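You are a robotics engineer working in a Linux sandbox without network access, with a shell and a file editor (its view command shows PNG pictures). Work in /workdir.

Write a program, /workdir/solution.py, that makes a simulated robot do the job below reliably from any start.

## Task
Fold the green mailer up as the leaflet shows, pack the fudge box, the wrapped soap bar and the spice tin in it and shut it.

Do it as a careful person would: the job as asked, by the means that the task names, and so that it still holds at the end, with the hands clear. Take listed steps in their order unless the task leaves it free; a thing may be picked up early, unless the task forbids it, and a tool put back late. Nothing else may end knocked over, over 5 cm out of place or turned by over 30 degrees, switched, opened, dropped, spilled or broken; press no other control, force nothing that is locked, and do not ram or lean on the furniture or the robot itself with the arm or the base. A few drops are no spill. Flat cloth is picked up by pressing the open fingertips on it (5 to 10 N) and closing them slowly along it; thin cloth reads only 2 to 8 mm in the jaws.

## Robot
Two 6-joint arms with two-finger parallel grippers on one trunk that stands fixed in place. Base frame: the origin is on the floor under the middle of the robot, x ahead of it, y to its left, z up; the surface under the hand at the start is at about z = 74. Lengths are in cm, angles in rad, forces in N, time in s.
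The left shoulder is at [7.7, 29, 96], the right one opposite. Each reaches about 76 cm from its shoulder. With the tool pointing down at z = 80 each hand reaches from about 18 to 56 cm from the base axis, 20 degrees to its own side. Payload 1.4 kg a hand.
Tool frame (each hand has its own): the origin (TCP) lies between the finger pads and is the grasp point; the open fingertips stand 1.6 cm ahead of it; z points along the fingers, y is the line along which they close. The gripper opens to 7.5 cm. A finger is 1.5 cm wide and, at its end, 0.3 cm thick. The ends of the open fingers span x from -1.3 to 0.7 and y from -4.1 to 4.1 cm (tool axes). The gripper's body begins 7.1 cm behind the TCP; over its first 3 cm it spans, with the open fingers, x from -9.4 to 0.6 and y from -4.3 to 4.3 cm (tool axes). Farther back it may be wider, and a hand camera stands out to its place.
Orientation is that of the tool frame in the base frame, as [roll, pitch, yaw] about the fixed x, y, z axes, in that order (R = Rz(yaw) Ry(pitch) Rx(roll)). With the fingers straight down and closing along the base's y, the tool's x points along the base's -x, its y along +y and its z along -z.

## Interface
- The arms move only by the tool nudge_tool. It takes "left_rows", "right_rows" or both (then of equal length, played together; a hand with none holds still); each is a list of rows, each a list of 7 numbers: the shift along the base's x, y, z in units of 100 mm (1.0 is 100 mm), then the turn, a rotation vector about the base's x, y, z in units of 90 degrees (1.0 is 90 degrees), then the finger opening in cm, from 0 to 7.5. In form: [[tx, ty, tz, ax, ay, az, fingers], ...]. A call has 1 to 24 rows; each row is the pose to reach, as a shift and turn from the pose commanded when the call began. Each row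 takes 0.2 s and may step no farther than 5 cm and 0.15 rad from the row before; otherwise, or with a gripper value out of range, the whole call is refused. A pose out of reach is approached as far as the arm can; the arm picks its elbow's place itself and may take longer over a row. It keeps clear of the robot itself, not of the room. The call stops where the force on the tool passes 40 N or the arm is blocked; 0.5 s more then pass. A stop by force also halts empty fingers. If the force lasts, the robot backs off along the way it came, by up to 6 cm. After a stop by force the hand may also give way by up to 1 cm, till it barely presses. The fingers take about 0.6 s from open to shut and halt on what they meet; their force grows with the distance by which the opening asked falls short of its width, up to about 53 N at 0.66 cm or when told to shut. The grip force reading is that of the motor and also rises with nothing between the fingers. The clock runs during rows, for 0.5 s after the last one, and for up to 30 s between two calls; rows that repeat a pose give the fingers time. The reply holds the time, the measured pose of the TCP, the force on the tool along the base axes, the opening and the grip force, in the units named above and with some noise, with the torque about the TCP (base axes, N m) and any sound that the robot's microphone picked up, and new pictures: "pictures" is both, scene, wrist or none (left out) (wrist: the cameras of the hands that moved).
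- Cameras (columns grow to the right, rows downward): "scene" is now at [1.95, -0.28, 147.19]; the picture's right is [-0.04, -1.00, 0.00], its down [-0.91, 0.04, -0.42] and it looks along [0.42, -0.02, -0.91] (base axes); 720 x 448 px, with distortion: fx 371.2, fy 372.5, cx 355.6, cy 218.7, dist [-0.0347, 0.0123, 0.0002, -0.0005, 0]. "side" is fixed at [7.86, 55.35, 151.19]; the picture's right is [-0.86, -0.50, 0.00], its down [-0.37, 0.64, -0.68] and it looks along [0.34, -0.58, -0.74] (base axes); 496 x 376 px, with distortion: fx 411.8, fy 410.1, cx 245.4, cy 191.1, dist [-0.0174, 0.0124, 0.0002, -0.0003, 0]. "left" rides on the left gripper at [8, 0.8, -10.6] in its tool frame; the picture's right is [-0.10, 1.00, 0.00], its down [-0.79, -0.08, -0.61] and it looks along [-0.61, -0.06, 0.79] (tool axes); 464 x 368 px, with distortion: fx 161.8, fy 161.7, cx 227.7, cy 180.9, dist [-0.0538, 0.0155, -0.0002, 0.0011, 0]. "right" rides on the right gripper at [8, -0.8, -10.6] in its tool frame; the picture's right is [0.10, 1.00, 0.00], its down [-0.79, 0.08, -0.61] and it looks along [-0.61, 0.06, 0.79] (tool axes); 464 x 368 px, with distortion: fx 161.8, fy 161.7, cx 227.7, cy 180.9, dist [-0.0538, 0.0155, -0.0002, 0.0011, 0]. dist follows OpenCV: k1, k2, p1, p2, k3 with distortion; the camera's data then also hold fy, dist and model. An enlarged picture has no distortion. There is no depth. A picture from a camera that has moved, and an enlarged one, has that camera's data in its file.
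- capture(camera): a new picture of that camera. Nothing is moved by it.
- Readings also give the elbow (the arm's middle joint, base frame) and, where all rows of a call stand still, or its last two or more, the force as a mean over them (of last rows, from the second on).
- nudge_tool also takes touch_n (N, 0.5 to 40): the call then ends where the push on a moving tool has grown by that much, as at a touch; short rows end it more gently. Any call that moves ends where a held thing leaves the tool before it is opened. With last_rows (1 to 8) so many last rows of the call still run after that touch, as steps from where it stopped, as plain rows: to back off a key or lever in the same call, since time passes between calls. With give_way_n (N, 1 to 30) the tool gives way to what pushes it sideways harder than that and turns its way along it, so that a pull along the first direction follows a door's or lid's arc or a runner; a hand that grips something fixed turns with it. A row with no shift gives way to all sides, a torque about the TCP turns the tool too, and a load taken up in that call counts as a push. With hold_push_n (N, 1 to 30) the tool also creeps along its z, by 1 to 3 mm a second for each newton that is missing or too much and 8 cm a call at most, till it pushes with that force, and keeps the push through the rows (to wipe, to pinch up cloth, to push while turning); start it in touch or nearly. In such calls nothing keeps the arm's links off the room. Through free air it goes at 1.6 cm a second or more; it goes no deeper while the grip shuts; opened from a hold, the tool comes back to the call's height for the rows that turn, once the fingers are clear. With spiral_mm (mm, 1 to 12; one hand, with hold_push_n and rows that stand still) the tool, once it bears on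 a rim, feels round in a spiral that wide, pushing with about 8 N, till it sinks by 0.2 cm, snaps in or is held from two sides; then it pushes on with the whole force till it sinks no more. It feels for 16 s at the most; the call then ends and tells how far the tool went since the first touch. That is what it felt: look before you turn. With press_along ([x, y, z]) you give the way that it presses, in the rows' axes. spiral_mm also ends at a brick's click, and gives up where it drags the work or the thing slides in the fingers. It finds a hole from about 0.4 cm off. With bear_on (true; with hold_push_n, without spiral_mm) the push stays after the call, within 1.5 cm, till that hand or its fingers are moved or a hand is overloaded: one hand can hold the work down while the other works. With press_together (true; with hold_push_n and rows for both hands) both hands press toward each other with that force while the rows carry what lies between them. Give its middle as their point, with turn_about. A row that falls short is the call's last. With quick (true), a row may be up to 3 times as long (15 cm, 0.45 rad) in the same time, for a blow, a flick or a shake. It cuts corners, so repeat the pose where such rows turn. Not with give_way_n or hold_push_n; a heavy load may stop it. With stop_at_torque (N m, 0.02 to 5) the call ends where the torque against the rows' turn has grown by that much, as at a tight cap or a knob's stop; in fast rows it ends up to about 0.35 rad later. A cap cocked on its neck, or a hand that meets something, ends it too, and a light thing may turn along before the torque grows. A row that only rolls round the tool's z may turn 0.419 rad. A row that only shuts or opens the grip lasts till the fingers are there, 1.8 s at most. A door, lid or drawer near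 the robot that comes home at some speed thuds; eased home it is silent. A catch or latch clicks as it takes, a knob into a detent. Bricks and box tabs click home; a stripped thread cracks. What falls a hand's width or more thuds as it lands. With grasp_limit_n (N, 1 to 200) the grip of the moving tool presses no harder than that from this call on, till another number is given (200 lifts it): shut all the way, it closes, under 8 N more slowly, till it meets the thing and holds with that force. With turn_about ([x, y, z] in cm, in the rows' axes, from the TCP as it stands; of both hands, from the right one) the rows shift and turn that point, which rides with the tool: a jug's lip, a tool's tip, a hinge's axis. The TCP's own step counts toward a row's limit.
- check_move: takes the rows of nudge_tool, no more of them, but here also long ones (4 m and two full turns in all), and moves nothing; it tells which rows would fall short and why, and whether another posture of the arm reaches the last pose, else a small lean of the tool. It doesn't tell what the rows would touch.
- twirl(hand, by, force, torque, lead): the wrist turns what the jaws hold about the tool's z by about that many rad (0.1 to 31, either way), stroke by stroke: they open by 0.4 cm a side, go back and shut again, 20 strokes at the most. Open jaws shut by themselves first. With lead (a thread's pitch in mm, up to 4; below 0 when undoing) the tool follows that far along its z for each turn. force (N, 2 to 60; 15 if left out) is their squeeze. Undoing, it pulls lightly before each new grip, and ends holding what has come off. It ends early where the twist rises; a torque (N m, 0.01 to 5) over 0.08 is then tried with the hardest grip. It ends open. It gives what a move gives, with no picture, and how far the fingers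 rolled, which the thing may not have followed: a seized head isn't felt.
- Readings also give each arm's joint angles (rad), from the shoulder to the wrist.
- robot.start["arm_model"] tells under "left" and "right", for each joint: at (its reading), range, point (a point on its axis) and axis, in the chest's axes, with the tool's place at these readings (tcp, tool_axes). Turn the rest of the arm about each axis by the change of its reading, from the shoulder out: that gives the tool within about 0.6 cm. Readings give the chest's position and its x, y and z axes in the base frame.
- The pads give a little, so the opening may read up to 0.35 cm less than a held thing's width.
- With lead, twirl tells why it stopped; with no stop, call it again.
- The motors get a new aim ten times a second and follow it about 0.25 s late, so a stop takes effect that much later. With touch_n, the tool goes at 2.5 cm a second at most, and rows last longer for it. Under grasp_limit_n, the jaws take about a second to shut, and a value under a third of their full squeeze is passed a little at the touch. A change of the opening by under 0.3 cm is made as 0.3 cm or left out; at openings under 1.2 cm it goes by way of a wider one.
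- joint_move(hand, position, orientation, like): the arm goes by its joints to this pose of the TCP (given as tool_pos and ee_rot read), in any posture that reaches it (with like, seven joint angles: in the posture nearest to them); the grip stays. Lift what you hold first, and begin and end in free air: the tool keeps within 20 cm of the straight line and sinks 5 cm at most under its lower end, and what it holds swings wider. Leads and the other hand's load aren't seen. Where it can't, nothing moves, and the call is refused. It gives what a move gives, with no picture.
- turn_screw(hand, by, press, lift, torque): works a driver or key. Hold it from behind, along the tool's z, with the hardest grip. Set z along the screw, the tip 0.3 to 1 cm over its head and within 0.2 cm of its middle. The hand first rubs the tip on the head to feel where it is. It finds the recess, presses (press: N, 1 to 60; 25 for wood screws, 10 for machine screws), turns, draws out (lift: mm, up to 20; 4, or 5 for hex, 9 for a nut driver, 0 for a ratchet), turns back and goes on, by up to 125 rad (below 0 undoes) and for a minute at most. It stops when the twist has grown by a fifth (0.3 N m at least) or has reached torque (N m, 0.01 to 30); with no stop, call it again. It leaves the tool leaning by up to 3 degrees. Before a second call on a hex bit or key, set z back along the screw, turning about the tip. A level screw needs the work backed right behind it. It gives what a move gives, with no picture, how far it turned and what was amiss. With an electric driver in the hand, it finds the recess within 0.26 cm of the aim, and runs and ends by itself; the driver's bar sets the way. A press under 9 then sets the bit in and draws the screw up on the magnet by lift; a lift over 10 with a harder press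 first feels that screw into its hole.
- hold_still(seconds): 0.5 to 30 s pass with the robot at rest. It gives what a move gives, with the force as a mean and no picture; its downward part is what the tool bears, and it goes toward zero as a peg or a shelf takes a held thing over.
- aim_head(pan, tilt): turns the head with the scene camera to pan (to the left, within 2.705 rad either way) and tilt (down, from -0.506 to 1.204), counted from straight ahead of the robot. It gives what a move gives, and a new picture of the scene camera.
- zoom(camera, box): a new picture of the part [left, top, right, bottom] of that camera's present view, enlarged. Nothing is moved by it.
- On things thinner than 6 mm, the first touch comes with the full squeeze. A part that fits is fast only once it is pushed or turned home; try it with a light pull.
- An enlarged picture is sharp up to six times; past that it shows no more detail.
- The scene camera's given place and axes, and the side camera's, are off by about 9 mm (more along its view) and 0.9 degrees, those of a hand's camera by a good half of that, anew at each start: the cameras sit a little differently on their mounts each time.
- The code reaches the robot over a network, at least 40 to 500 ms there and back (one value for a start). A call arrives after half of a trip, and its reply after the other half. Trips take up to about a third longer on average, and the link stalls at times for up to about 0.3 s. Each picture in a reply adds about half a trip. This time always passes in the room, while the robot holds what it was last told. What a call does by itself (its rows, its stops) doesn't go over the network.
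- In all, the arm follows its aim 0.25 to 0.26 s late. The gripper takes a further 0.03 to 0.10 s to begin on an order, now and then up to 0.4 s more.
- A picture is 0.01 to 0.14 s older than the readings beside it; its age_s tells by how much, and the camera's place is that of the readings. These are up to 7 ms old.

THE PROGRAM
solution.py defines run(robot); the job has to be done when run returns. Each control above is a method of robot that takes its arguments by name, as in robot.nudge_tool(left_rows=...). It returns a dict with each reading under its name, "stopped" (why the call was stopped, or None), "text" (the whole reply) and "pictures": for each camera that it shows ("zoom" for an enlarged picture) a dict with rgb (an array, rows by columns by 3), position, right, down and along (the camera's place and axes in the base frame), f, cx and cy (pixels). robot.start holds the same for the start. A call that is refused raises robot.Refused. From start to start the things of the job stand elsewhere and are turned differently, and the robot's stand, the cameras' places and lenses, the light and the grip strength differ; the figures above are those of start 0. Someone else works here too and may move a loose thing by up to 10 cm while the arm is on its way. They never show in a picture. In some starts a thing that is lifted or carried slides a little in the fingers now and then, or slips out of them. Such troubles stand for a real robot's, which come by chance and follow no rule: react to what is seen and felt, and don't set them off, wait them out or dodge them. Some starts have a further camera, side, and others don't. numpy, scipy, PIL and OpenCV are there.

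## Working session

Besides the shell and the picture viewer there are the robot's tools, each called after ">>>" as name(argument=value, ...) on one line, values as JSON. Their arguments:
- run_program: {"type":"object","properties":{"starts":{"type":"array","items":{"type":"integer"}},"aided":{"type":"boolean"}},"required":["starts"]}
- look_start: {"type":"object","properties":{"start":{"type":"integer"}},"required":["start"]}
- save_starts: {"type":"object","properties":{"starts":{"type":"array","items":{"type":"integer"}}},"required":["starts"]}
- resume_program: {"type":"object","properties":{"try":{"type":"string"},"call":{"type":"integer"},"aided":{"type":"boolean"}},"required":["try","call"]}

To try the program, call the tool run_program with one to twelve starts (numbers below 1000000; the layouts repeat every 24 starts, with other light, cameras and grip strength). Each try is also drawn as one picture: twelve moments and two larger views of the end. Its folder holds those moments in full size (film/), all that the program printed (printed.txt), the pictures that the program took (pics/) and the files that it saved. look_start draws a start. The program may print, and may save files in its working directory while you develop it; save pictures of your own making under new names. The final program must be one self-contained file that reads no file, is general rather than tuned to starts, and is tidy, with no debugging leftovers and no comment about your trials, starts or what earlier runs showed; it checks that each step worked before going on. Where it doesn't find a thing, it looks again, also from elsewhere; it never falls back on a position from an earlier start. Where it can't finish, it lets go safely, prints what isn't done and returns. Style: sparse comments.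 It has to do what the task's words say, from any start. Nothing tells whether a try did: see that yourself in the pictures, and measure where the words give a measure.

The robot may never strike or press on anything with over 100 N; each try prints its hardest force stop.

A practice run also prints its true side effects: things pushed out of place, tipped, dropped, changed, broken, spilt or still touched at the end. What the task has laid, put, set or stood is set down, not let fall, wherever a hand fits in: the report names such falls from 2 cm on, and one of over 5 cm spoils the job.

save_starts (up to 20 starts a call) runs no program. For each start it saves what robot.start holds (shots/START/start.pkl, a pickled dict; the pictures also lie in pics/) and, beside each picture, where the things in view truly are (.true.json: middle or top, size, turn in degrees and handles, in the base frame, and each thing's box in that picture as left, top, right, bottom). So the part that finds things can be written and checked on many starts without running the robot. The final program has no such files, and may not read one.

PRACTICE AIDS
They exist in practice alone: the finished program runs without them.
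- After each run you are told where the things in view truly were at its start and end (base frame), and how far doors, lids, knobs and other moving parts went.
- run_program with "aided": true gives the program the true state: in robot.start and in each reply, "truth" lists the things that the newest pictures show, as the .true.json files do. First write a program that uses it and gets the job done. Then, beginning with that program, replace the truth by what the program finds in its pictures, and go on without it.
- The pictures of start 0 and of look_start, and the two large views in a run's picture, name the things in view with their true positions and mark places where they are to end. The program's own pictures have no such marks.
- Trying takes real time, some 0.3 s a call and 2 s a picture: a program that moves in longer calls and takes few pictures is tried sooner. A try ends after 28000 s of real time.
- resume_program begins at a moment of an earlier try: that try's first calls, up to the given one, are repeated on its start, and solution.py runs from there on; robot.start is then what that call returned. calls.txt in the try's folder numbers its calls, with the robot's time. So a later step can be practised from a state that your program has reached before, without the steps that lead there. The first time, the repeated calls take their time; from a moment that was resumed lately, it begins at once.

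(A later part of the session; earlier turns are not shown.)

>>> run_program(starts=[7,11], aided=true)

```text
start 7: the program ran to its end; ended at 658 s after 371 calls; force stops 1, the hardest at 40 N; side effects: none; picture: runs/080_start7/film.png
truly, at the start (base frame, cm): green mailer middle [36.7, -3.3, 74.1], turned -53.0 degrees; fudge box middle [35.0, -34.4, 75.0], turned -104.0 degrees; green mailer inside top [37.0, -3.1, 74.3], turned -53.0 degrees; wrapped soap bar middle [49.4, -33.0, 75.0], turned -94.0 degrees; spice tin middle [44.8, 30.7, 75.0], turned -104.0 degrees; green mailer right front ear middle [37.0, -18.1, 74.1], turned to -0.0 degrees (shut 90.0, open 0.0); green mailer front wall middle [29.7, -8.5, 74.1], turned to 0.0 degrees (shut 90.0, open 0.0); green mailer right outer wall middle [44.4, -13.7, 74.1], turned to -0.0 degrees (shut 90.0, open 0.0); green mailer right wall top middle [46.4, -16.4, 74.1], turned to 0.0 degrees (shut 90.0, open 0.0); green mailer left outer wall middle [28.9, 7.0, 74.1], turned to -0.0 degrees (shut 90.0, open 0.0); green mailer left wall top middle [26.9, 9.7, 74.1], turned to 0.0 degrees (shut 90.0, open 0.0); green mailer right inner wall middle [48.4, -19.1, 74.1], turned to 0.0 degrees (shut 90.0, open 0.0); green mailer left front ear middle [22.6, 1.2, 74.1], turned to -0.0 degrees (shut 90.0, open 0.0); green mailer left inner wall middle [24.9, 12.4, 74.1], turned to 0.0 degrees (shut 90.0, open 0.0); green mailer left back ear middle [36.3, 11.4, 74.1], turned to 0.0 degrees (shut 90.0, open 0.0); green mailer back wall middle [43.6, 1.9, 74.1], turned to -0.0 degrees (shut 90.0, open 0.0)
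truly, at the end (base frame, cm): green mailer middle [39.4, 1.0, 74.3], turned -92.0 degrees; fudge box middle [35.0, -34.4, 75.0], turned -104.0 degrees; green mailer inside top [39.8, 1.0, 74.4], turned -92.0 degrees; wrapped soap bar middle [49.4, -33.0, 75.0], turned -94.0 degrees; spice tin middle [44.8, 30.7, 75.0], turned -104.0 degrees; green mailer left inner wall middle [40.0, 20.0, 75.9], turned to 35.6 degrees (shut 90.0, open 0.0); green mailer right inner wall middle [38.8, -18.0, 76.0], turned to 37.8 degrees (shut 90.0, open 0.0); green mailer left wall top middle [39.9, 17.3, 74.1], turned to 1.0 degrees (shut 90.0, open 0.0); green mailer right wall top middle [38.9, -15.3, 74.2], turned to 1.2 degrees (shut 90.0, open 0.0); green mailer left front ear middle [35.0, 10.5, 78.0], turned to 93.4 degrees (shut 90.0, open 0.0); green mailer left outer wall middle [39.8, 13.9, 74.2], turned to -0.8 degrees (shut 90.0, open 0.0); green mailer right front ear middle [34.4, -8.3, 78.0], turned to 90.4 degrees (shut 90.0, open 0.0); green mailer right outer wall middle [39.0, -11.9, 74.2], turned to -1.6 degrees (shut 90.0, open 0.0); green mailer left lid wing middle [49.9, 11.6, 85.0], turned to 16.6 degrees (shut 90.0, open 0.0); green mailer right lid wing middle [49.8, -10.2, 84.8], turned to 0.1 degrees (shut 90.0, open 0.0); green mailer left back ear middle [44.4, 10.6, 78.0], turned to 85.1 degrees (shut 90.0, open 0.0)
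truly, parts that move: green mailer right front ear turns from 90 (shut) to 0 (open) degrees: -0 at the start, -7.9 to 172 on the way, 90.4 at the end; green mailer front wall turns from 90 (shut) to 0 (open) degrees: 0 at the start, 0 to 138.4 on the way, 63.2 at the end; green mailer right outer wall turns from 90 (shut) to 0 (open) degrees: -0 at the start, -7.3 to 1.8 on the way, -1.6 at the end; green mailer right wall top turns from 90 (shut) to 0 (open) degrees: 0 at the start, -0.9 to 4.9 on the way, 1.2 at the end; green mailer left outer wall turns from 90 (shut) to 0 (open) degrees: -0 at the start, -6.9 to 1 on the way, -0.8 at the end; green mailer left wall top turns from 90 (shut) to 0 (open) degrees: 0 at the start, -0.1 to 6.2 on the way, 1 at the end; green mailer right inner wall turns from 90 (shut) to 0 (open) degrees: 0 at the start, 0 to 53 on the way, 37.8 at the end; green mailer left front ear turns from 90 (shut) to 0 (open) degrees: -0 at the start, -7.9 to 172 on the way, 93.4 at the end
fold_front was stopped: stopped in row 6 (right hand): the force on the tool passed its limit at 40 N (the readings are from after the stop); the commanded pose
NOT FINISHED the left wing is in the way
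steps 1 2 2 3 4 5 6 7 8 8 8 8 t 657

start 11: the program ran to its end; ended at 754 s after 377 calls; force stops 1, the hardest at 40 N; side effects: none; picture: runs/080_start11/film.png
truly, at the start (base frame, cm): green mailer middle [44.1, 4.7, 74.1], turned -90.0 degrees; fudge box middle [36.9, -32.8, 75.0], turned -104.0 degrees; green mailer inside top [44.5, 4.7, 74.3], turned -90.0 degrees; wrapped soap bar middle [47.3, -29.3, 75.0], turned -76.0 degrees; spice tin middle [42.5, 31.9, 75.0], turned -94.0 degrees; green mailer left front ear middle [35.5, 16.7, 74.1], turned to -0.0 degrees (shut 90.0, open 0.0); green mailer left outer wall middle [44.0, 17.6, 74.1], turned to -0.0 degrees (shut 90.0, open 0.0); green mailer left wall top middle [44.0, 21.0, 74.1], turned to 0.0 degrees (shut 90.0, open 0.0); green mailer left inner wall middle [44.0, 24.3, 74.1], turned to 0.0 degrees (shut 90.0, open 0.0); green mailer front wall middle [35.4, 4.7, 74.1], turned to 0.0 degrees (shut 90.0, open 0.0); green mailer left back ear middle [52.6, 16.8, 74.1], turned to 0.0 degrees (shut 90.0, open 0.0); green mailer right front ear middle [35.6, -7.3, 74.1], turned to -0.0 degrees (shut 90.0, open 0.0); green mailer back wall middle [52.8, 4.8, 74.1], turned to -0.0 degrees (shut 90.0, open 0.0); green mailer right inner wall middle [44.2, -14.9, 74.1], turned to 0.0 degrees (shut 90.0, open 0.0); green mailer right wall top middle [44.2, -11.6, 74.1], turned to 0.0 degrees (shut 90.0, open 0.0); green mailer right outer wall middle [44.2, -8.2, 74.1], turned to -0.0 degrees (shut 90.0, open 0.0)
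truly, at the end (base frame, cm): green mailer middle [39.8, 0.5, 74.3], turned -93.0 degrees; fudge box middle [36.9, -32.8, 75.0], turned -104.0 degrees; green mailer inside top [40.2, 0.5, 74.5], turned -93.0 degrees; wrapped soap bar middle [47.3, -29.3, 75.0], turned -76.0 degrees; spice tin middle [42.5, 31.9, 75.0], turned -94.0 degrees; green mailer right inner wall middle [38.9, -18.5, 75.9], turned to 35.9 degrees (shut 90.0, open 0.0); green mailer left inner wall middle [40.7, 19.6, 75.8], turned to 36.0 degrees (shut 90.0, open 0.0); green mailer right wall top middle [39.0, -15.8, 74.2], turned to 1.0 degrees (shut 90.0, open 0.0); green mailer left wall top middle [40.6, 16.8, 74.2], turned to 0.4 degrees (shut 90.0, open 0.0); green mailer left front ear middle [35.7, 9.9, 78.1], turned to 94.8 degrees (shut 90.0, open 0.0); green mailer right front ear middle [34.8, -8.6, 77.9], turned to 94.3 degrees (shut 90.0, open 0.0); green mailer left outer wall middle [40.4, 13.4, 74.3], turned to -2.6 degrees (shut 90.0, open 0.0); green mailer right outer wall middle [39.2, -12.4, 74.2], turned to -0.7 degrees (shut 90.0, open 0.0); green mailer right lid wing middle [49.6, -11.0, 84.9], turned to 0.0 degrees (shut 90.0, open 0.0); green mailer left lid wing middle [50.0, 10.8, 85.3], turned to 16.5 degrees (shut 90.0, open 0.0); green mailer right back ear middle [43.9, -9.3, 77.9], turned to 88.6 degrees (shut 90.0, open 0.0)
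truly, parts that move: green mailer left front ear turns from 90 (shut) to 0 (open) degrees: -0 at the start, -9.8 to 172 on the way, 94.8 at the end; green mailer left outer wall turns from 90 (shut) to 0 (open) degrees: -0 at the start, -6.6 to 1.7 on the way, -2.6 at the end; green mailer left wall top turns from 90 (shut) to 0 (open) degrees: 0 at the start, 0 to 4.9 on the way, 0.4 at the end; green mailer left inner wall turns from 90 (shut) to 0 (open) degrees: 0 at the start, 0 to 51.7 on the way, 36 at the end; green mailer front wall turns from 90 (shut) to 0 (open) degrees: 0 at the start, 0 to 141.5 on the way, 66.5 at the end; green mailer left back ear turns from 90 (shut) to 0 (open) degrees: 0 at the start, -26.6 to 159.6 on the way, 87.1 at the end; green mailer right front ear turns from 90 (shut) to 0 (open) degrees: -0 at the start, -9.8 to 172 on the way, 94.3 at the end; green mailer back wall turns from 90 (shut) to 0 (open) degrees: -0 at the start, -0 to 148.6 on the way, 66.5 at the end
raise_back was stopped: out of reach
raise_back was stopped: stopped in row 8 (left hand): the force on the tool passed its limit at 40 N (the readings are from after the stop); the commanded pose 
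NOT FINISHED the left wing is in the way
steps 1 2 3 4 4 4 5 6 7 8 8 8 8 t 752
```

```bash
cd /workdir; cut -c1-200 runs/080_start7/log.txt | head -260
```

```text
  >>[5] taken
  >>[6] taken
  >>[8] taken
  >>[9] taken
  >>[11] taken
  >>[12] taken
  >>[14] taken
  >>[15] taken
  >>[17] taken
  >>[18] taken
  >>[20] taken
  >>[21] taken
  >>[23] taken
  >>[24] taken
  >>[26] taken
  >>[27] taken
  >>[30] taken
  >>[31] taken
  >>[33] taken
  >>[34] taken
  >>[36] taken
  >>[37] taken
  >>[39] taken
  >>[40] taken
gauge {'left': 12, 'right': 12} frame error [ 0.  -0.1 -0.3] head [ 0.5 -0.4  0.5 -0.6 -0.5  0.3]
   left residuals [0.2 0.7 1.  1.5 1.6 2.4 1.1 1.  0.9 0.5 1.1 1. ] mm; offsets [-0.6  0.2  1.3 -1.2 -1.6  0.3]
   right residuals [0.5 1.2 0.6 1.3 2.2 1.5 2.  0.6 0.4 1.  0.7 1.2] mm; offsets [ 0.1  0.2 -0.  -1.2  1.4 -0.2]
 [42] | box(36.7,-3.4,37) fudge[ 23.9 -20.    1. ]t0 soap[31.4 -7.6  1. ]t0 spice[-22.4  26.9   1. ]t0
   block [ 49.5 -33.5  75. ] turn 85 contrast 1.02 err [ 0.2 -0.3  0. ] -1
   block [ 35.  -34.3  75. ] turn 76 contrast 0.67 err [0.2 0.3 0. ] 0
   tin [45.  30.5 75. ] turn 0 contrast 0.57 err [-0. -0.  0.] 0
LOOK[50] (36.7,-3.4,37)
edge 23.25 clutter 21164
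== 1 raise_inner_walls () call 50 t 70
 [51] l[10.5  3.1  8.7] d[-0.3  0.5  0.3] g0.0 r[ 8.1 -3.7  8.8] d[0.3 0.1 0.3] g0.0 | 
 [52] l[9.  3.4 2. ] d[-0.5  0.5  0.2] g0.0 r[ 8.2 -2.2  2.2] d[-0.1  0.3  0.1] g0.0 | 
 [53] l[8.2 3.6 0.3] d[-0.2  0.3 -0. ] g0.0 r[ 8.2 -1.4  0.3] d[-0.2  0.  -0. ] g0.0 | 
 [54] l[8.5 4.4 0.3] d[0.  1.4 0. ] g0.0 r[ 8.  -1.4  0.4] d[-1.4 -0.6 -0.1] g0.0 | 
 [55] l[9.  7.1 0.3] d[-0.3  0.4 -0. ] g0.0 r[ 6.  -1.7  0.4] d[-1.  -0.9 -0.1] g0.0 | box(36.7,-1.9,30)
 [56] l[9.1 9.1 0.3] d[-0.7 -0.3  0. ] g0.0 r[ 3.5 -2.8  0.4] d[-0.  -0.5 -0.1] g0.0 | box(36.2,-0.9,24)
 [57] l[8.3 9.7 0.3] d[-1.1 -0.1  0. ] g0.0 r[ 2.2 -4.2  0.4] d[ 0.4 -0.1 -0.1] g0.0 | box(35.8,-0.9,20)
 [58] l[8.1 9.7 0.3] d[-0.9 -0.1 -0. ] g0.0 r[ 2.1 -4.3  0.4] d[ 0.5  0.  -0.1] g0.0 | 
 [59] l[9.1 9.3 9.2] d[ 0.2 -0.  -0.2] g0.0 r[ 2.8 -6.2  9. ] d[ 0.1 -0.3  0. ] g0.0 | box(35.8,-0.9,18)
LOOK[63] (35.8,-0.9,18)
   block [ 49.5 -33.5  75. ] turn 85 contrast 1.02 err [ 0.2 -0.3  0. ] -1
   block [ 35.  -34.3  75. ] turn 76 contrast 0.67 err [0.2 0.3 0. ] 0
   tin [45.  30.5 75. ] turn 0 contrast 0.57 err [-0. -0.  0.] 0
 [68] l[10.5  2.2  8.9] d[-0.2  0.3  0.2] g0.0 r[ 9.2 -1.5  8.7] d[0.2 0.4 0.3] g0.0 | 
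 [69] l[9.1 2.9 2. ] d[-0.2  0.3  0.3] g0.0 r[8.6 0.  2. ] d[0.  0.4 0.3] g0.0 | 
 [70] l[8.4 3.4 0.3] d[-0.   0.1  0. ] g0.0 r[8.4 0.8 0.4] d[-0.   0.  -0.1] g0.0 | 
 [71] l[8.6 3.6 0.3] d[-0.2  1.1  0. ] g0.0 r[8.4 0.8 0.4] d[-0.4 -0.5 -0.1] g0.0 | 
 [72] l[8.7 3.9 0.2] d[-0.4  1.9  0.1] g0.0 r[8.3 0.8 0.4] d[-0.7 -1.  -0.1] g0.0 | 
 [73] l[8.3 6.6 0.3] d[-0.6 -0.1  0. ] g0.0 r[ 7.8 -0.   0.4] d[-0.3 -1.1 -0.1] g0.0 | box(36.1,-0.5,13)
 [74] l[8.1 7.  0.3] d[-0.4 -0.5 -0. ] g0.0 r[ 7.7 -0.4  0.4] d[-0.2 -0.7 -0.1] g0.0 | box(36.1,-0.4,11)
 [75] l[9.3 5.5 9. ] d[0.3 0.  0. ] g0.0 r[ 8.6 -2.9  9. ] d[-0.2 -0.1  0.1] g0.0 | 
LOOK[79] (36.1,-0.4,11)
   block [ 49.5 -33.5  75. ] turn 85 contrast 1.02 err [ 0.2 -0.3  0. ] -1
   block [ 35.  -34.3  75. ] turn 76 contrast 0.67 err [0.2 0.3 0. ] 0
   tin [45.  30.5 75. ] turn 0 contrast 0.57 err [-0. -0.  0.] 0
 [84] l[10.1  1.1  9. ] d[0.2 0.3 0. ] g0.0 r[ 9.7 -1.1  9. ] d[0.  0.3 0. ] g0.0 | 
 [85] l[8.9 2.  2.3] d[-0.1  0.4 -0.1] g0.0 r[8.6 0.2 2.2] d[0.1 0.5 0. ] g0.0 | 
 [86] l[8.6 2.4 0.3] d[-0.1  0.2  0. ] g0.0 r[8.5 0.9 0.3] d[-0.   0.2 -0. ] g0.0 | 
 [87] l[8.8 2.6 0.3] d[-0.3  1.   0. ] g0.0 r[8.5 0.9 0.4] d[-0.2 -0.4 -0.1] g0.0 | 
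 [88] l[8.8 2.7 0.2] d[-0.5  1.7  0.1] g0.0 r[8.4 0.8 0.4] d[-0.3 -1.1 -0.1] g0.0 | 
 [89] l[8.7 2.9 0.3] d[-0.5  1.5  0. ] g0.0 r[8.4 0.7 0.4] d[-0.3 -1.  -0.1] g0.0 | 
 [90] l[9.6 2.8 8.8] d[0.4 0.3 0.3] g0.0 r[ 9.4 -2.1  8.9] d[-0.  -0.   0.1] g0.0 | 
LOOK[94] (36.2,-0.3,10)
   block [ 49.5 -33.5  75. ] turn 85 contrast 1.02 err [ 0.2 -0.3  0. ] -1
   block [ 35.  -34.3  75. ] turn 76 contrast 0.67 err [0.2 0.3 0. ] 0
   tin [45.  30.5 75. ] turn 0 contrast 0.57 err [-0. -0.  0.] 0
 [99] l[20.5 -0.5  4.9] d[-0. -0.  0.] g7.5 r[20.2 -0.4  4.8] d[ 0.3 -0.2  0.1] g7.5 | 
 [100] l[20.5 -0.5  1.1] d[ 0.1 -0.  -0.1] g7.5 r[20.2 -0.4  1.1] d[ 0.3 -0.2 -0.2] g7.5 | 
 [101] l[18.  -0.3  1.2] d[ 0.9 -0.3 -0.1] g7.5 r[19.3 -0.3  1.1] d[-0.4 -0.2 -0. ] g7.5 | box(36.4,-1.0,10)
 [102] l[12.2 -0.7  6.4] d[-0.2  0.1  0.1] g7.5 r[13.5 -0.7  6.5] d[-0.1  0.1  0.1] g7.5 | box(36.1,-1.1,11) LI=36 RI=40
 [103] l[19.5 -0.   9.1] d[-0.   0.   0.2] g7.5 r[19.6 -0.5  9. ] d[-0.2  0.5  0.2] g7.5 | 
LOOK[107] (36.1,-1.1,11) LI=36 RI=40
== 2 start_creases () call 107 t 158
 [108] l[22.  -0.4  6.2] d[-0.4  0.4  0.2] g7.5 r[21.6 -0.3  6.5] d[ 0.1  0.3 -0.1] g7.5 | 
 [109] l[17.9 -0.2  2.2] d[-0.4  0.2 -0.4] g7.5 r[18.2 -0.5  2.3] d[-0.7  0.5 -0.5] g7.5 | 
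 [110] l[17.4  0.5  1.9] d[ 0.  -0.5 -0. ] g0.2 r[17.6  0.1  1.8] d[-0.1 -0.1  0. ] g0.2 | LT=6 LI=50 RT=5 RI=52
 [112] l[19.  -0.7  2. ] d[ 0.2 -0.7 -0.2] g0.2 r[15.3 -7.4  1.7] d[-0.1 -0.4  0.1] g0.2 | box(31.6,-0.1,-0) base=3 front=8 LO=-4 LI=53
 [113] l[19.4 -1.4  1.8] d[-0.1 -0.  -0. ] g1.5 r[15.4 -7.7  1.7] d[-0.2 -0.1  0.1] g1.5 | box(31.3,-0.3,-0) LT=3 LI=46 RO=-4 RI=49
 [114] l[19.5 -2.2  1.5] d[-0.2  0.8  0.3] g1.5 r[15.3 -8.7  1.4] d[-0.   0.9  0.4] g1.5 | box(28.6,-0.5,-0) LI=44
 [115] l[19.1 -1.6  1.7] d[0.2 0.2 0. ] g0.2 r[15.1 -8.   1.6] d[0.1 0.2 0.1] g0.2 | box(29.0,-0.2,-0) base=0 LO=-0 LI=50 RO=0
 [117] l[18.   5.8  1.7] d[0.1 0.7 0.1] g0.2 r[16.7 -0.6  1.7] d[0.3 0.6 0.1] g0.2 | box(36.5,-0.3,-0) base=3 back=13 LI=41 RI=41
 [118] l[17.7 -0.2  1.7] d[0.1 0.2 0.1] g2.5 r[17.8 -0.3  1.7] d[0.1 0.3 0.1] g2.5 | box(37.1,-0.3,-0) base=13 LO=-3 LI=38 RO=-4 RT=2
 [119] l[23.6 -0.2  7.3] d[-0.   0.2  0.1] g4.1 r[23.6 -0.3  7.3] d[-0.   0.3  0.1] g4.1 | 
LOOK[123] (37.1,-0.3,-0) base=13 front=7 back=12 LO=-3 LT=2 LI=38 RO=-4 RI=40
== 2 start_creases () call 123 t 193
 [124] l[21.9 -0.1  6. ] d[-0.3  0.1  0.4] g7.5 r[21.8  0.2  6.1] d[-0.1 -0.2  0.3] g7.5 | 
 [125] l[17.9 -0.   2.2] d[-0.4  0.  -0.4] g7.5 r[17.9 -0.1  2.3] d[-0.4  0.1 -0.5] g7.5 | 
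 [126] l[17.1 -0.1  1.8] d[ 0.4  0.1 -0. ] g0.2 r[17.4  0.3  1.7] d[ 0.  -0.3  0.2] g0.2 | box(37.0,-0.7,1) base=5 LI=55 RO=0 RT=5 RI=53
 [128] l[17.6 -5.8  1.9] d[ 0.3 -0.2 -0.1] g0.2 r[17.1 -5.3  1.9] d[ 0.2 -0.4 -0.1] g0.2 | box(31.4,-0.2,1) front=13 LO=1 LI=50 RI=50
 [129] l[17.9 -6.   1.8] d[-0.1  0.1 -0. ] g1.5 r[17.4 -5.8  1.9] d[-0.2  0.1 -0.1] g1.5 | box(30.9,-0.3,1) base=10 LI=42 RI=46
 [130] l[17.9 -6.8  1.5] d[-0.1  0.8  0.3] g1.5 r[17.4 -6.5  1.5] d[-0.2  0.8  0.3] g1.5 | box(28.3,0.0,-0)
 [131] l[17.6 -6.2  1.7] d[0.3 0.2 0.1] g0.2 r[17.1 -5.7  1.8] d[ 0.1 -0.1 -0. ] g0.2 | box(28.8,-0.2,1) base=7 LI=50 RI=50
 [133] l[18.   1.3  1.7] d[0.2 0.8 0.1] g0.2 r[17.2  1.8  1.8] d[ 0.3  0.5 -0. ] g0.2 | box(36.3,-0.1,1) base=10 back=16 LI=40 RI=40
 [134] l[17.8 -0.1  1.6] d[0.  0.1 0.2] g2.5 r[17.7 -0.1  1.7] d[0.1 0.1 0.1] g2.5 | box(36.6,-0.2,2) base=16 RO=-3 RT=2
 [135] l[23.6  0.2  7.2] d[ 0.  -0.2  0.1] g3.8 r[23.5  0.1  7.2] d[ 0.1 -0.1  0.2] g3.8 | 
LOOK[139] (36.6,-0.2,2) base=16 front=13 back=15 LT=2 LI=38 RO=-3 RT=2 RI=40
== 3 fold_front () call 139 t 228
 [140] l[10.1 -0.6  9. ] d[-0.   0.3  0. ] g0.0 r[ 9.8 -1.1  8.9] d[0.2 0.4 0.1] g0.0 | 
 [141] l[8.9 0.2 2.1] d[-0.1  0.6  0.2] g0.0 r[8.9 0.1 2.1] d[-0.1  0.4  0.1] g0.0 | base=10 LO=-2
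 [142] l[8.4 1.  0.3] d[0.1 0.2 0. ] g0.0 r[8.5 0.9 0.3] d[ 0.  0. -0.] g0.0 | base=0 RO=-0
 [143] l[8.6 1.1 0.2] d[-0.1  1.8  0.1] g0.0 r[8.7 1.  0.3] d[-0.2  1.4  0. ] g0.0 | 
 [144] l[8.8 2.5 0.3] d[-0.3  1.  -0. ] g0.0 r[8.5 1.7 0.3] d[-0.1  1.  -0. ] g0.0 | box(37.4,-0.0,-0)
 [145] l[8.8 2.9 0.3] d[-0.3  0.6  0. ] g0.0 r[8.5 2.1 0.3] d[-0.1  0.7 -0. ] g0.0 | 
 [146] l[9.9 1.9 8.9] d[0.3 0.1 0.1] g0.0 r[9.7 1.  9. ] d[0.2 0.2 0. ] g0.0 | box(37.9,0.1,-0)
LOOK[150] (37.9,0.1,-0) front=13 back=14 LI=38 RO=-2 RI=39
 [151] l[6.9 1.1 9.7] d[0.2 0.1 0.1] g0.0 | 
 [152] l[4.8 1.  2.2] d[-0.1  0.2  0. ] g0.0 | 
 [153] l[ 4.7  0.6 -0.3] d[-0.7  0.6  0.6] g0.0 | 
LOOK[156] (37.9,0.1,-0) front=13 back=14 LI=38 RI=39?
 [157] r[ 5.2 -9.8  8.2] d[-0.2  0.2  0.2] g7.5 | 
 [158] r[  5.9 -10.2   1.3] d[-0.9  0.6  0. ] g7.5 | 
 [159] r[ 5.3 -7.3  1.5] d[-0.3 -0.4 -0.2] g7.5 l[ 4.8  0.3 -0.6] d[-0.8  0.9  0.9] g0.0 | 
 [160] r[ 5.3 -6.5  3.6] d[-0.3 -0.1  0.3] g7.5 l[ 4.8  0.3 -0.6] d[-0.8  0.9  0.9] g0.0 | front=33
 [161] r[ 5.2 -4.4  5.7] d[-0.2 -0.6 -0.3] g6.7 l[ 4.8  0.4 -0.6] d[-0.8  0.8  0.9] g0.0 | front=64
 [162] r[ 5.2 -3.5  5.7] d[-0.2 -0.3 -0.3] g5.1 l[ 4.7  0.5 -0.4] d[-0.7  0.7  0.7] g0.0 | front=82
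 [163] r[ 5.3 -1.1  5. ] d[-0.3 -0.8 -0.2] g4.0 l[ 4.8  0.4 -0.6] d[-0.8  0.8  0.9] g0.0 | front=119
 [164] r[5.2 0.  4. ] d[-0.2 -0.1 -0.5] g4.0 l[ 4.8  0.5 -0.6] d[-0.8  0.7  0.9] g0.0 | front=137 LFE=-3 RFE=-3
 [165] l[ 4.7  0.6 -0.4] d[-0.7  0.6  0.7] g0.0 | 
 [166] r[ 5.4 -0.5  3.3] d[-0.4  0.4  0.2] g4.0 | LFE=-8 RFE=-8
 [167] l[6.9 1.3 9.5] d[ 0.2 -0.1  0.3] g0.0 | LFE=-3 RFE=-3
  >>[168] stopped in row 6 (right hand): the force on the tool passed its limit at 40 N (the readings are from after the stop); the commanded pose is now the measured one
 [168] r[ 6.4 -3.   0.5] d[0. 0. 0.] g4.0 | box(38.4,-0.2,1) front=90 back=14
PRINT fold_front was stopped: stopped in row 6 (right hand): the force on the tool passed its limit at 40 N (the readings are from after the stop); the commanded pose is now the measured one
 [169] l[7.  0.9 9.5] d[0. 0. 0.] g1.5 | 
 [170] r[ 6.4 -3.3  0.6] d[-0.   0.3 -0.1] g5.5 | front=79
 [171] r[ 9.9 -3.3  7.5] d[-0.3  0.3  0.3] g5.5 | box(38.9,-0.2,1) base=14 RO=-3
LOOK[175] (38.9,-0.2,1) base=14 front=79 back=13 LI=37 RO=-3 RI=39
== 4 raise_back () call 175 t 286
 [176] l[ 9.5 -4.   9. ] d[-0.5  0.3  0.1] g0.0 r[ 9.6 -3.9  8.8] d[-0.6 -0.   0.2] g0.0 | 
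 [177] l[ 8.2 -2.5  2.1] d[-0.4 -0.1  0.1] g0.0 r[ 8.3 -2.7  1.9] d[-0.5  0.   0.4] g0.0 | base=7
 [178] l[ 7.8 -1.9  0.3] d[-0.3 -0.3 -0. ] g0.0 r[ 8.1 -2.4  0.3] d[-0.6  0.  -0. ] g0.0 | base=0 RO=-0
 [179] l[ 7.7 -3.1  0.4] d[-0.1 -1.5 -0.1] g0.0 r[ 7.9 -2.9  0.4] d[-0.5 -1.9 -0.1] g0.0 | box(38.3,0.0,2) LI=37
 [180] l[ 7.9 -6.6  0.4] d[-0.2 -0.3 -0.1] g0.0 r[ 7.2 -6.4  0.4] d[ 0.1 -0.7 -0.1] g0.0 | box(35.2,0.4,2)
 [181] l[ 7.7 -8.5  0.4] d[ 0.  -0.1 -0.1] g0.0 r[ 7.  -8.7  0.4] d[ 0.2 -0.1 -0.1] g0.0 | box(33.5,0.3,1)
 [182] l[ 7.7 -8.5  0.4] d[ 0.  -0.  -0.1] g0.0 r[ 7.1 -8.8  0.4] d[ 0.2 -0.1 -0.1] g0.0 | 
 [183] l[ 7.7 -8.5  0.4] d[ 0.1 -0.  -0.1] g0.0 r[ 7.1 -8.8  0.4] d[ 0.1 -0.  -0.1] g0.0 | 
 [184] l[ 9.4 -9.7  9.1] d[-0.  -0.3 -0.1] g0.0 r[  9.  -10.1   8.9] d[-0.3 -0.3  0.1] g0.0 | box(33.1,0.3,-0) base=13 front=75 RO=-3
LOOK[188] (33.1,0.2,-0) base=14 front=75 back=13 LI=37 RO=-3 RI=38
 [189] r[ 6.4 -3.2 10. ] d[-0.   0.2  0.2] g0.0 | 
 [190] r[ 6.  -3.1  1.9] d[-0.4  0.5  0.4] g0.0 | base=7
 [191] r[ 6.  -3.1  0.2] d[-0.5  0.6  0.1] g0.0 | base=0 RO=0
LOOK[194] (33.0,0.3,-0) front=75 back=13 LI=37? RI=38
 [195] l[16.6 19.   6.2] d[-0.1 -0.   0.3] g0.0 | 
 [196] l[10.1 19.   0.3] d[-1.1 -0.1  1.2] g0.0 | box(33.2,0.1,-1) back=17 LW=3
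 [197] l[ 9.9 19.   0.6] d[-0.9 -0.1  0.9] g0.0 r[ 6.1 -3.   0.2] d[-0.5  0.5  0.1] g0.0 | 
 [198] l[ 8.  14.6  7.6] d[-0.9  0.7  1.4] g0.0 r[ 6.3 -2.8  0.1] d[-0.7  0.3  0.2] g0.0 | box(33.7,-0.2,-4) back=42 lid=4 LW=37
 [199] l[ 7.4  8.8 12.2] d[-0.9  0.2  0.6] g0.0 r[ 6.3 -2.8  0.1] d[-0.7  0.3  0.2] g0.0 | back=82 LW=18
 [200] l[ 6.9  6.  12.8] d[-0.4 -2.3  0.2] g0.0 r[ 6.3 -2.8  0.1] d[-0.7  0.3  0.2] g0.0 | back=96 lid=0 flap=-5
 [201] r[ 6.3 -2.9  0.1] d[-0.7  0.4  0.2] g0.0 | 
 [202] l[18.3 15.7 13. ] d[-0.3  0.   0.6] g0.0 | back=45
 [204] r[ 6.5 -2.9 10. ] d[-0.1 -0.1  0.3] g0.0 | 
LOOK[208] (33.7,-0.2,-4) front=75 back=45 LI=36 RO=-2 RI=38
== 5 fold_back () call 208 t 347
 [209] r[21.4 -1.7  8.5] d[-0.5  0.7  0.3] g0.0 | flap=-1
 [210] r[17.1 -1.5  1.7] d[-0.4  0.5  0.3] g0.0 | 
 [211] r[16.5 -1.3  0. ] d[-0.9  0.3  0.3] g0.0 | RO=-3
LOOK[214] (33.7,-0.1,-5) front=75 back=45 LI=36? RO=-3 RI=38
 [215] l[17.3 16.   6.2] d[-0.2 -0.2  0.1] g0.0 | 
 [216] l[ 8.9 13.5  7.5] d[-0.4  0.6 -0.2] g0.0 r[16.6 -1.   0. ] d[-0.8  0.3  0.3] g0.0 | LO=-6 LW=24 RO=2
 [217] l[ 5.4  6.3 12.7] d[-0.   0.2  0.4] g0.0 r[16.5 -1.   0. ] d[-0.8  0.3  0.3] g0.0 | back=89 lid=3 LW=17 RO=-3
 [218] l[ 3.2 -1.1  7.1] d[-0.2  0.4  0.2] g0.0 r[16.5 -1.   0. ] d[-0.8  0.3  0.3] g0.0 | back=135
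 [219] r[16.6 -1.1  0. ] d[-0.8  0.3  0.3] g0.0 | 
 [220] l[3.  2.  4.2] d[ 0.   0.2 -0.7] g0.0 | LBE=-4 RO=-0 RT=-1 RBE=-4
 [221] l[2.9 1.1 3.2] d[ 0.1  0.2 -0.2] g0.0 | back=147 LBE=-23 RBE=-23
 [223] l[17.2  8.6 11. ] d[-0.2  0.  -0.2] g0.0 | back=84 LO=-1 LBE=-10 RBE=-10
 [224] | lid=1
 [225] r[21.1 -0.4  8.6] d[-0.1 -0.3  0.2] g0.0 | 
LOOK[229] (33.6,-0.0,-4) front=75 back=84 LI=36 LW=17 RO=-2 RI=38 RBE=-10
== 6 fold_ears ('right',) call 229 t 390
 [230] l[ 8.9 -4.4  9. ] d[-0.   0.2  0. ] g0.0 r[ 9.7 -3.6  8.7] d[-0.5  0.2  0.3] g0.0 | 
 [231] l[ 8.  -3.6  2.1] d[-0.2  0.6  0.1] g0.0 r[ 8.7 -2.5  1.8] d[-0.9  0.2  0.4] g0.0 | 
 [232] l[ 7.8 -3.2  0.3] d[-0.3  0.6  0. ] g0.0 r[ 8.4 -2.2  0.3] d[-1.   0.2  0. ] g0.0 | 
 [233] l[ 8.  -3.   0.2] d[-0.4  2.6  0.1] g0.0 r[ 8.5 -2.   0.2] d[-1.1  2.6  0.1] g0.0 | back=76
 [234] l[7.5 3.8 0.6] d[ 0.2 -1.9 -0.3] g0.0 r[5.8 4.6 0.5] d[ 1.4 -1.3 -0.2] g0.0 | box(39.1,1.2,-3)
 [235] l[7.4 3.5 0.4] d[ 0.2 -1.8 -0.1] g0.0 r[5.9 4.6 0.4] d[ 1.3 -1.2 -0.1] g0.0 | 
 [236] l[7.4 3.1 0.3] d[ 0.3 -1.4 -0. ] g0.0 r[6.3 4.3 0.3] d[ 0.9 -0.9 -0. ] g0.0 | 
 [237] l[8.8 0.2 9. ] d[ 0.3 -0.2  0. ] g0.0 r[8.6 2.  8.8] d[0.3 0.  0.2] g0.0 | box(38.4,0.8,-3)
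LOOK[241] (38.4,0.8,-3) front=75 back=75 LI=36 LBE=-10 LW=17 RI=38 RBE=-10?
 [242] l[ 6.9 -5.4  8.4] d[-0.4  0.6  0.5] g0.0 | 
 [243] l[ 6.5 -1.   1.8] d[0.  0.3 0.2] g0.0 | 
 [244] l[ 6.3 -0.3  0.2] d[0.2 0.6 0.1] g0.0 | 
LOOK[247] (38.6,0.8,-3) front=75 back=75 LI=36 LBE=-10 LW=17 RI=38? RBE=-10?
 [248] r[15.9  9.2  4.2] d[-0.2  0.1  0.1] g0.0 | 
 [249] r[12.6  8.5  1.9] d[-0.1  0.4  0.1] g0.0 | 
 [250] r[13.   6.7  1.7] d[-0.2  0.8  0.6] g0.0 l[ 6.3 -0.4  0.3] d[0.2 0.5 0. ] g0.0 | RBE=6
 [251] r[11.4  3.2  2.6] d[-0.4  0.7  0.7] g0.0 l[ 6.2 -0.5  0.3] d[0.3 0.6 0. ] g0.0 | back=79 RBE=70
 [252] r[7.2 4.3 3.6] d[ 0.4 -0.5 -0.5] g0.0 l[ 6.2 -0.6  0.2] d[0.3 0.7 0.1] g0.0 | back=71 RBE=137
 [253] r[6.9 5.4 2.7] d[-0.5 -0.5 -0.1] g0.0 l[ 6.3 -0.6  0.2] d[0.2 0.7 0.1] g0.0 | back=62 RBE=156
 [254] l[ 6.3 -0.5  0.2] d[0.2 0.6 0.1] g0.0 | 
 [255] r[13.1 -0.9  9.1] d[ 0.1 -0.3 -0.1] g0.0 | RBE=84
LOOK[259] (38.6,0.8,-3) front=75 back=63 LI=36 LBE=-10 LW=17 RI=38? RBE=84
 [260] r[14.4 -9.7  8.3] d[-0.3  0.2  0.2] g0.0 | 
 [261] r[13.3 -9.   1.3] d[-0.5  0.7  0.4] g0.0 | 
 [262] r[12.8 -6.5  2.2] d[ 0.1 -0.3 -0.1] g0.0 l[ 6.3 -0.6  0.2] d[0.2 0.7 0.1] g0.0 | front=79 RFE=13
 [263] r[11.2 -3.7  2.6] d[-0.2 -0.   0.2] g0.0 l[ 6.2 -0.5  0.2] d[0.3 0.6 0.1] g0.0 | RFE=60
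 [264] r[ 8.  -4.1  2.5] d[-0.4  0.4  0.2] g0.0 l[ 6.2 -0.4  0.3] d[0.3 0.5 0. ] g0.0 | front=74 RFE=140
 [265] r[ 6.7 -5.5  2. ] d[-0.3  0.8  0.2] g0.0 l[ 6.2 -0.3  0.3] d[ 0.3  0.4 -0. ] g0.0 | front=60 RFE=172
 [266] l[ 6.3 -0.5  0.2] d[0.2 0.6 0.1] g0.0 | 
 [267] r[13.8 -5.1 10.2] d[-0.1 -0.1 -0. ] g0.0 | RFE=94
LOOK[271] (38.7,0.7,-3) front=63 back=63 LI=36 LBE=-10 LW=17 RI=38? RFE=94 RBE=84
 [272] l[ 6.6 -4.8  9. ] d[ 0.  -0.4 -0.2] g0.0 | 
LOOK[276] (38.7,0.7,-3) front=63 back=63 LI=36 LBE=-10 LW=17 RI=38 RFE=94 RBE=82?
== 7 fold_ears ('left',) call 276 t 473
 [277] r[ 6.9 -5.2  8.4] d[-0.4  0.3  0.5] g0.0 | 
 [278] r[ 6.9 -1.   1.7] d[-0.4  0.3  0.3] g0.0 | 
 [279] r[ 6.8 -0.2  0.3] d[-0.3  0.5 -0. ] g0.0 | box(38.9,0.8,-3)
LOOK[282] (38.9,0.8,-3) front=63 back=64 LI=36? LBE=-10? LW=17? RI=38 RFE=94 RBE=84
 [283] l[15.7  9.3  3.6] d[0.1 0.3 0. ] g0.0 | 
 [284] l[12.2  8.9  1.2] d[0.2 0.3 0.1] g0.0 | 
 [285] l[12.7  7.2  1.4] d[0.  0.6 0.5] g0.0 r[ 6.9 -0.4  0.3] d[-0.3  0.5 -0. ] g0.0 | back=73 LBE=-0
 [286] l[11.1  3.8  2.9] d[-0.1  0.7  0.6] g0.0 r[ 6.8 -0.4  0.3] d[-0.2  0.5 -0. ] g0.0 | back=77 LBE=70
 [287] l[7.4 4.5 3.5] d[ 0.2 -0.1 -0.1] g0.0 r[ 6.9 -0.5  0.2] d[-0.2  0.6  0.1] g0.0 | back=70 LBE=137
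 [288] l[6.7 5.5 2.7] d[-0.3 -0.1  0.1] g0.0 r[ 6.9 -0.6  0.1] d[-0.3  0.7  0.2] g0.0 | back=61 LBE=158
 [289] r[ 6.9 -0.5  0.2] d[-0.3  0.6  0.1] g0.0 | 
 [290] l[13.1 -0.6  9.5] d[ 0.2 -0.  -0.2] g0.0 | LBE=85
LOOK[294] (38.9,0.8,-3) front=63 back=62 LI=36? LBE=85 LW=17? RI=38 RFE=94 RBE=84
 [295] l[ 14.1 -10.1   7.9] d[-0.1  0.3  0. ] g0.0 | 
 [296] l[13.1 -9.3  0.8] d[-0.2  0.7  0.3] g0.0 | 
 [297] l[12.9 -6.7  1.9] d[ 0.  -0.6 -0.1] g0.0 r[ 7.  -0.6  0.2] d[-0.4  0.7  0.1] g0.0 | front=78 LFE=13
 [298] l[11.1 -4.4  3.1] d[-0.1  0.   0.1] g0.0 r[ 6.8 -0.4  0.3] d[-0.2  0.5  0. ] g0.0 | front=72 LFE=60
 [299] l[ 7.8 -4.5  2.9] d[-0.2  0.3  0.1] g0.0 r[ 6.8 -0.4  0.3] d[-0.2  0.5 -0. ] g0.0 | front=69 LFE=141
 [300] l[ 6.5 -5.7  2.4] d[-0.   0.5 -0. ] g0.0 r[ 6.9 -0.4  0.3] d[-0.2  0.5 -0. ] g0.0 | front=63 LFE=172
 [301] r[ 6.9 -0.4  0.2] d[-0.3  0.5  0.1] g0.0 | 
 [302] l[13.7 -5.6 10.6] d[ 0.  -0.2 -0.1] g0.0 | LFE=94
LOOK[306] (38.9,0.8,-3) front=63 back=62 LI=36? LFE=94 LBE=85 LW=17? RI=38 RFE=94 RBE=84
 [307] r[ 7.1 -5.   8.7] d[-0.4 -0.   0.1] g0.0 | 
LOOK[311] (38.9,0.8,-3) front=63 back=62 LI=36 LFE=94 LBE=85 LW=17 RI=38 RFE=94 RBE=84?
== 8 push_wing_back ('left',) call 311 t 536
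 [312] r[ 6.9 -5.1  8.6] d[-0.4  0.2  0.3] g0.0 | 
 [313] r[ 6.8 -1.2  1.7] d[-0.3  0.5  0.3] g0.0 | 
 [314] r[ 6.8 -0.3  0.3] d[-0.3  0.6 -0. ] g0.0 | 
LOOK[317] (39.0,0.8,-3) front=63 back=63 LI=36? LFE=94 LBE=85 LW=17? RI=38 RFE=93 RBE=84
 [318] l[13.9 -1.6 13.8] d[-0.3  0.2  0.3] g0.0 | 
 [319] l[13.1  0.9 12.1] d[-0.3  0.1  0.4] g0.0 | 
 [320] l[12.9  1.  12.3] d[-0.1 -0.   0.2] g0.0 | 
 [322] r[ 6.8 -4.8  8.6] d[-0.3 -0.1  0.2] g0.0 | 
LOOK[326] (39.0,0.7,-3) front=63 back=63 LI=36 LFE=94 LBE=85 LW=17 RI=38 RFE=92 RBE=84?
== 8 push_wing_back ('left',) call 326 t 567
 [327] r[ 6.9 -5.3  8.4] d[-0.4  0.4  0.5] g0.0 | 
 [328] r[ 6.8 -1.   1.6] d[-0.3  0.3  0.4] g0.0 | 
 [329] r[ 6.6 -0.2  0.3] d[-0.1  0.5  0. ] g0.0 | box(39.2,0.8,-2)
LOOK[332] (39.2,0.8,-2) front=63 back=63 LI=36? LFE=93 LBE=85 LW=17? RI=38 RFE=92 RBE=84
 [333] l[14.1 -1.7 13.7] d[-0.5  0.4  0.4] g0.0 | 
 [334] l[13.2  0.8 11.8] d[-0.4  0.2  0.7] g0.0 | 
 [335] l[12.8  1.4 12.9] d[ 0.  -0.4 -0.4] g0.0 | 
 [337] r[ 7.1 -5.1  8.5] d[-0.6 -0.   0.4] g0.0 | 
LOOK[341] (39.2,0.7,-2) front=63 back=63 LI=36 LFE=93 LBE=85 LW=17 RI=38 RFE=92 RBE=84?
== 8 push_wing_back ('left',) call 341 t 597
 [342] r[ 6.9 -5.1  8.6] d[-0.4  0.3  0.3] g0.0 | 
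 [343] r[ 7.1 -1.1  1.6] d[-0.6  0.4  0.4] g0.0 | 
 [344] r[ 6.8 -0.1  0.3] d[-0.3  0.4 -0. ] g0.0 | back=64
LOOK[347] (39.4,0.8,-2) front=63 back=64 LI=36? LFE=93 LBE=85 LW=17? RI=38 RFE=92 RBE=84
 [348] l[14.  -1.6 13.8] d[-0.4  0.2  0.4] g0.0 | 
 [349] l[13.2  0.9 12. ] d[-0.4  0.1  0.5] g0.0 | 
 [350] l[12.8  1.2 12.6] d[-0.  -0.2 -0.1] g0.0 | 
 [352] r[ 6.8 -4.9  8.7] d[-0.2 -0.2  0.2] g0.0 | RFE=90
```

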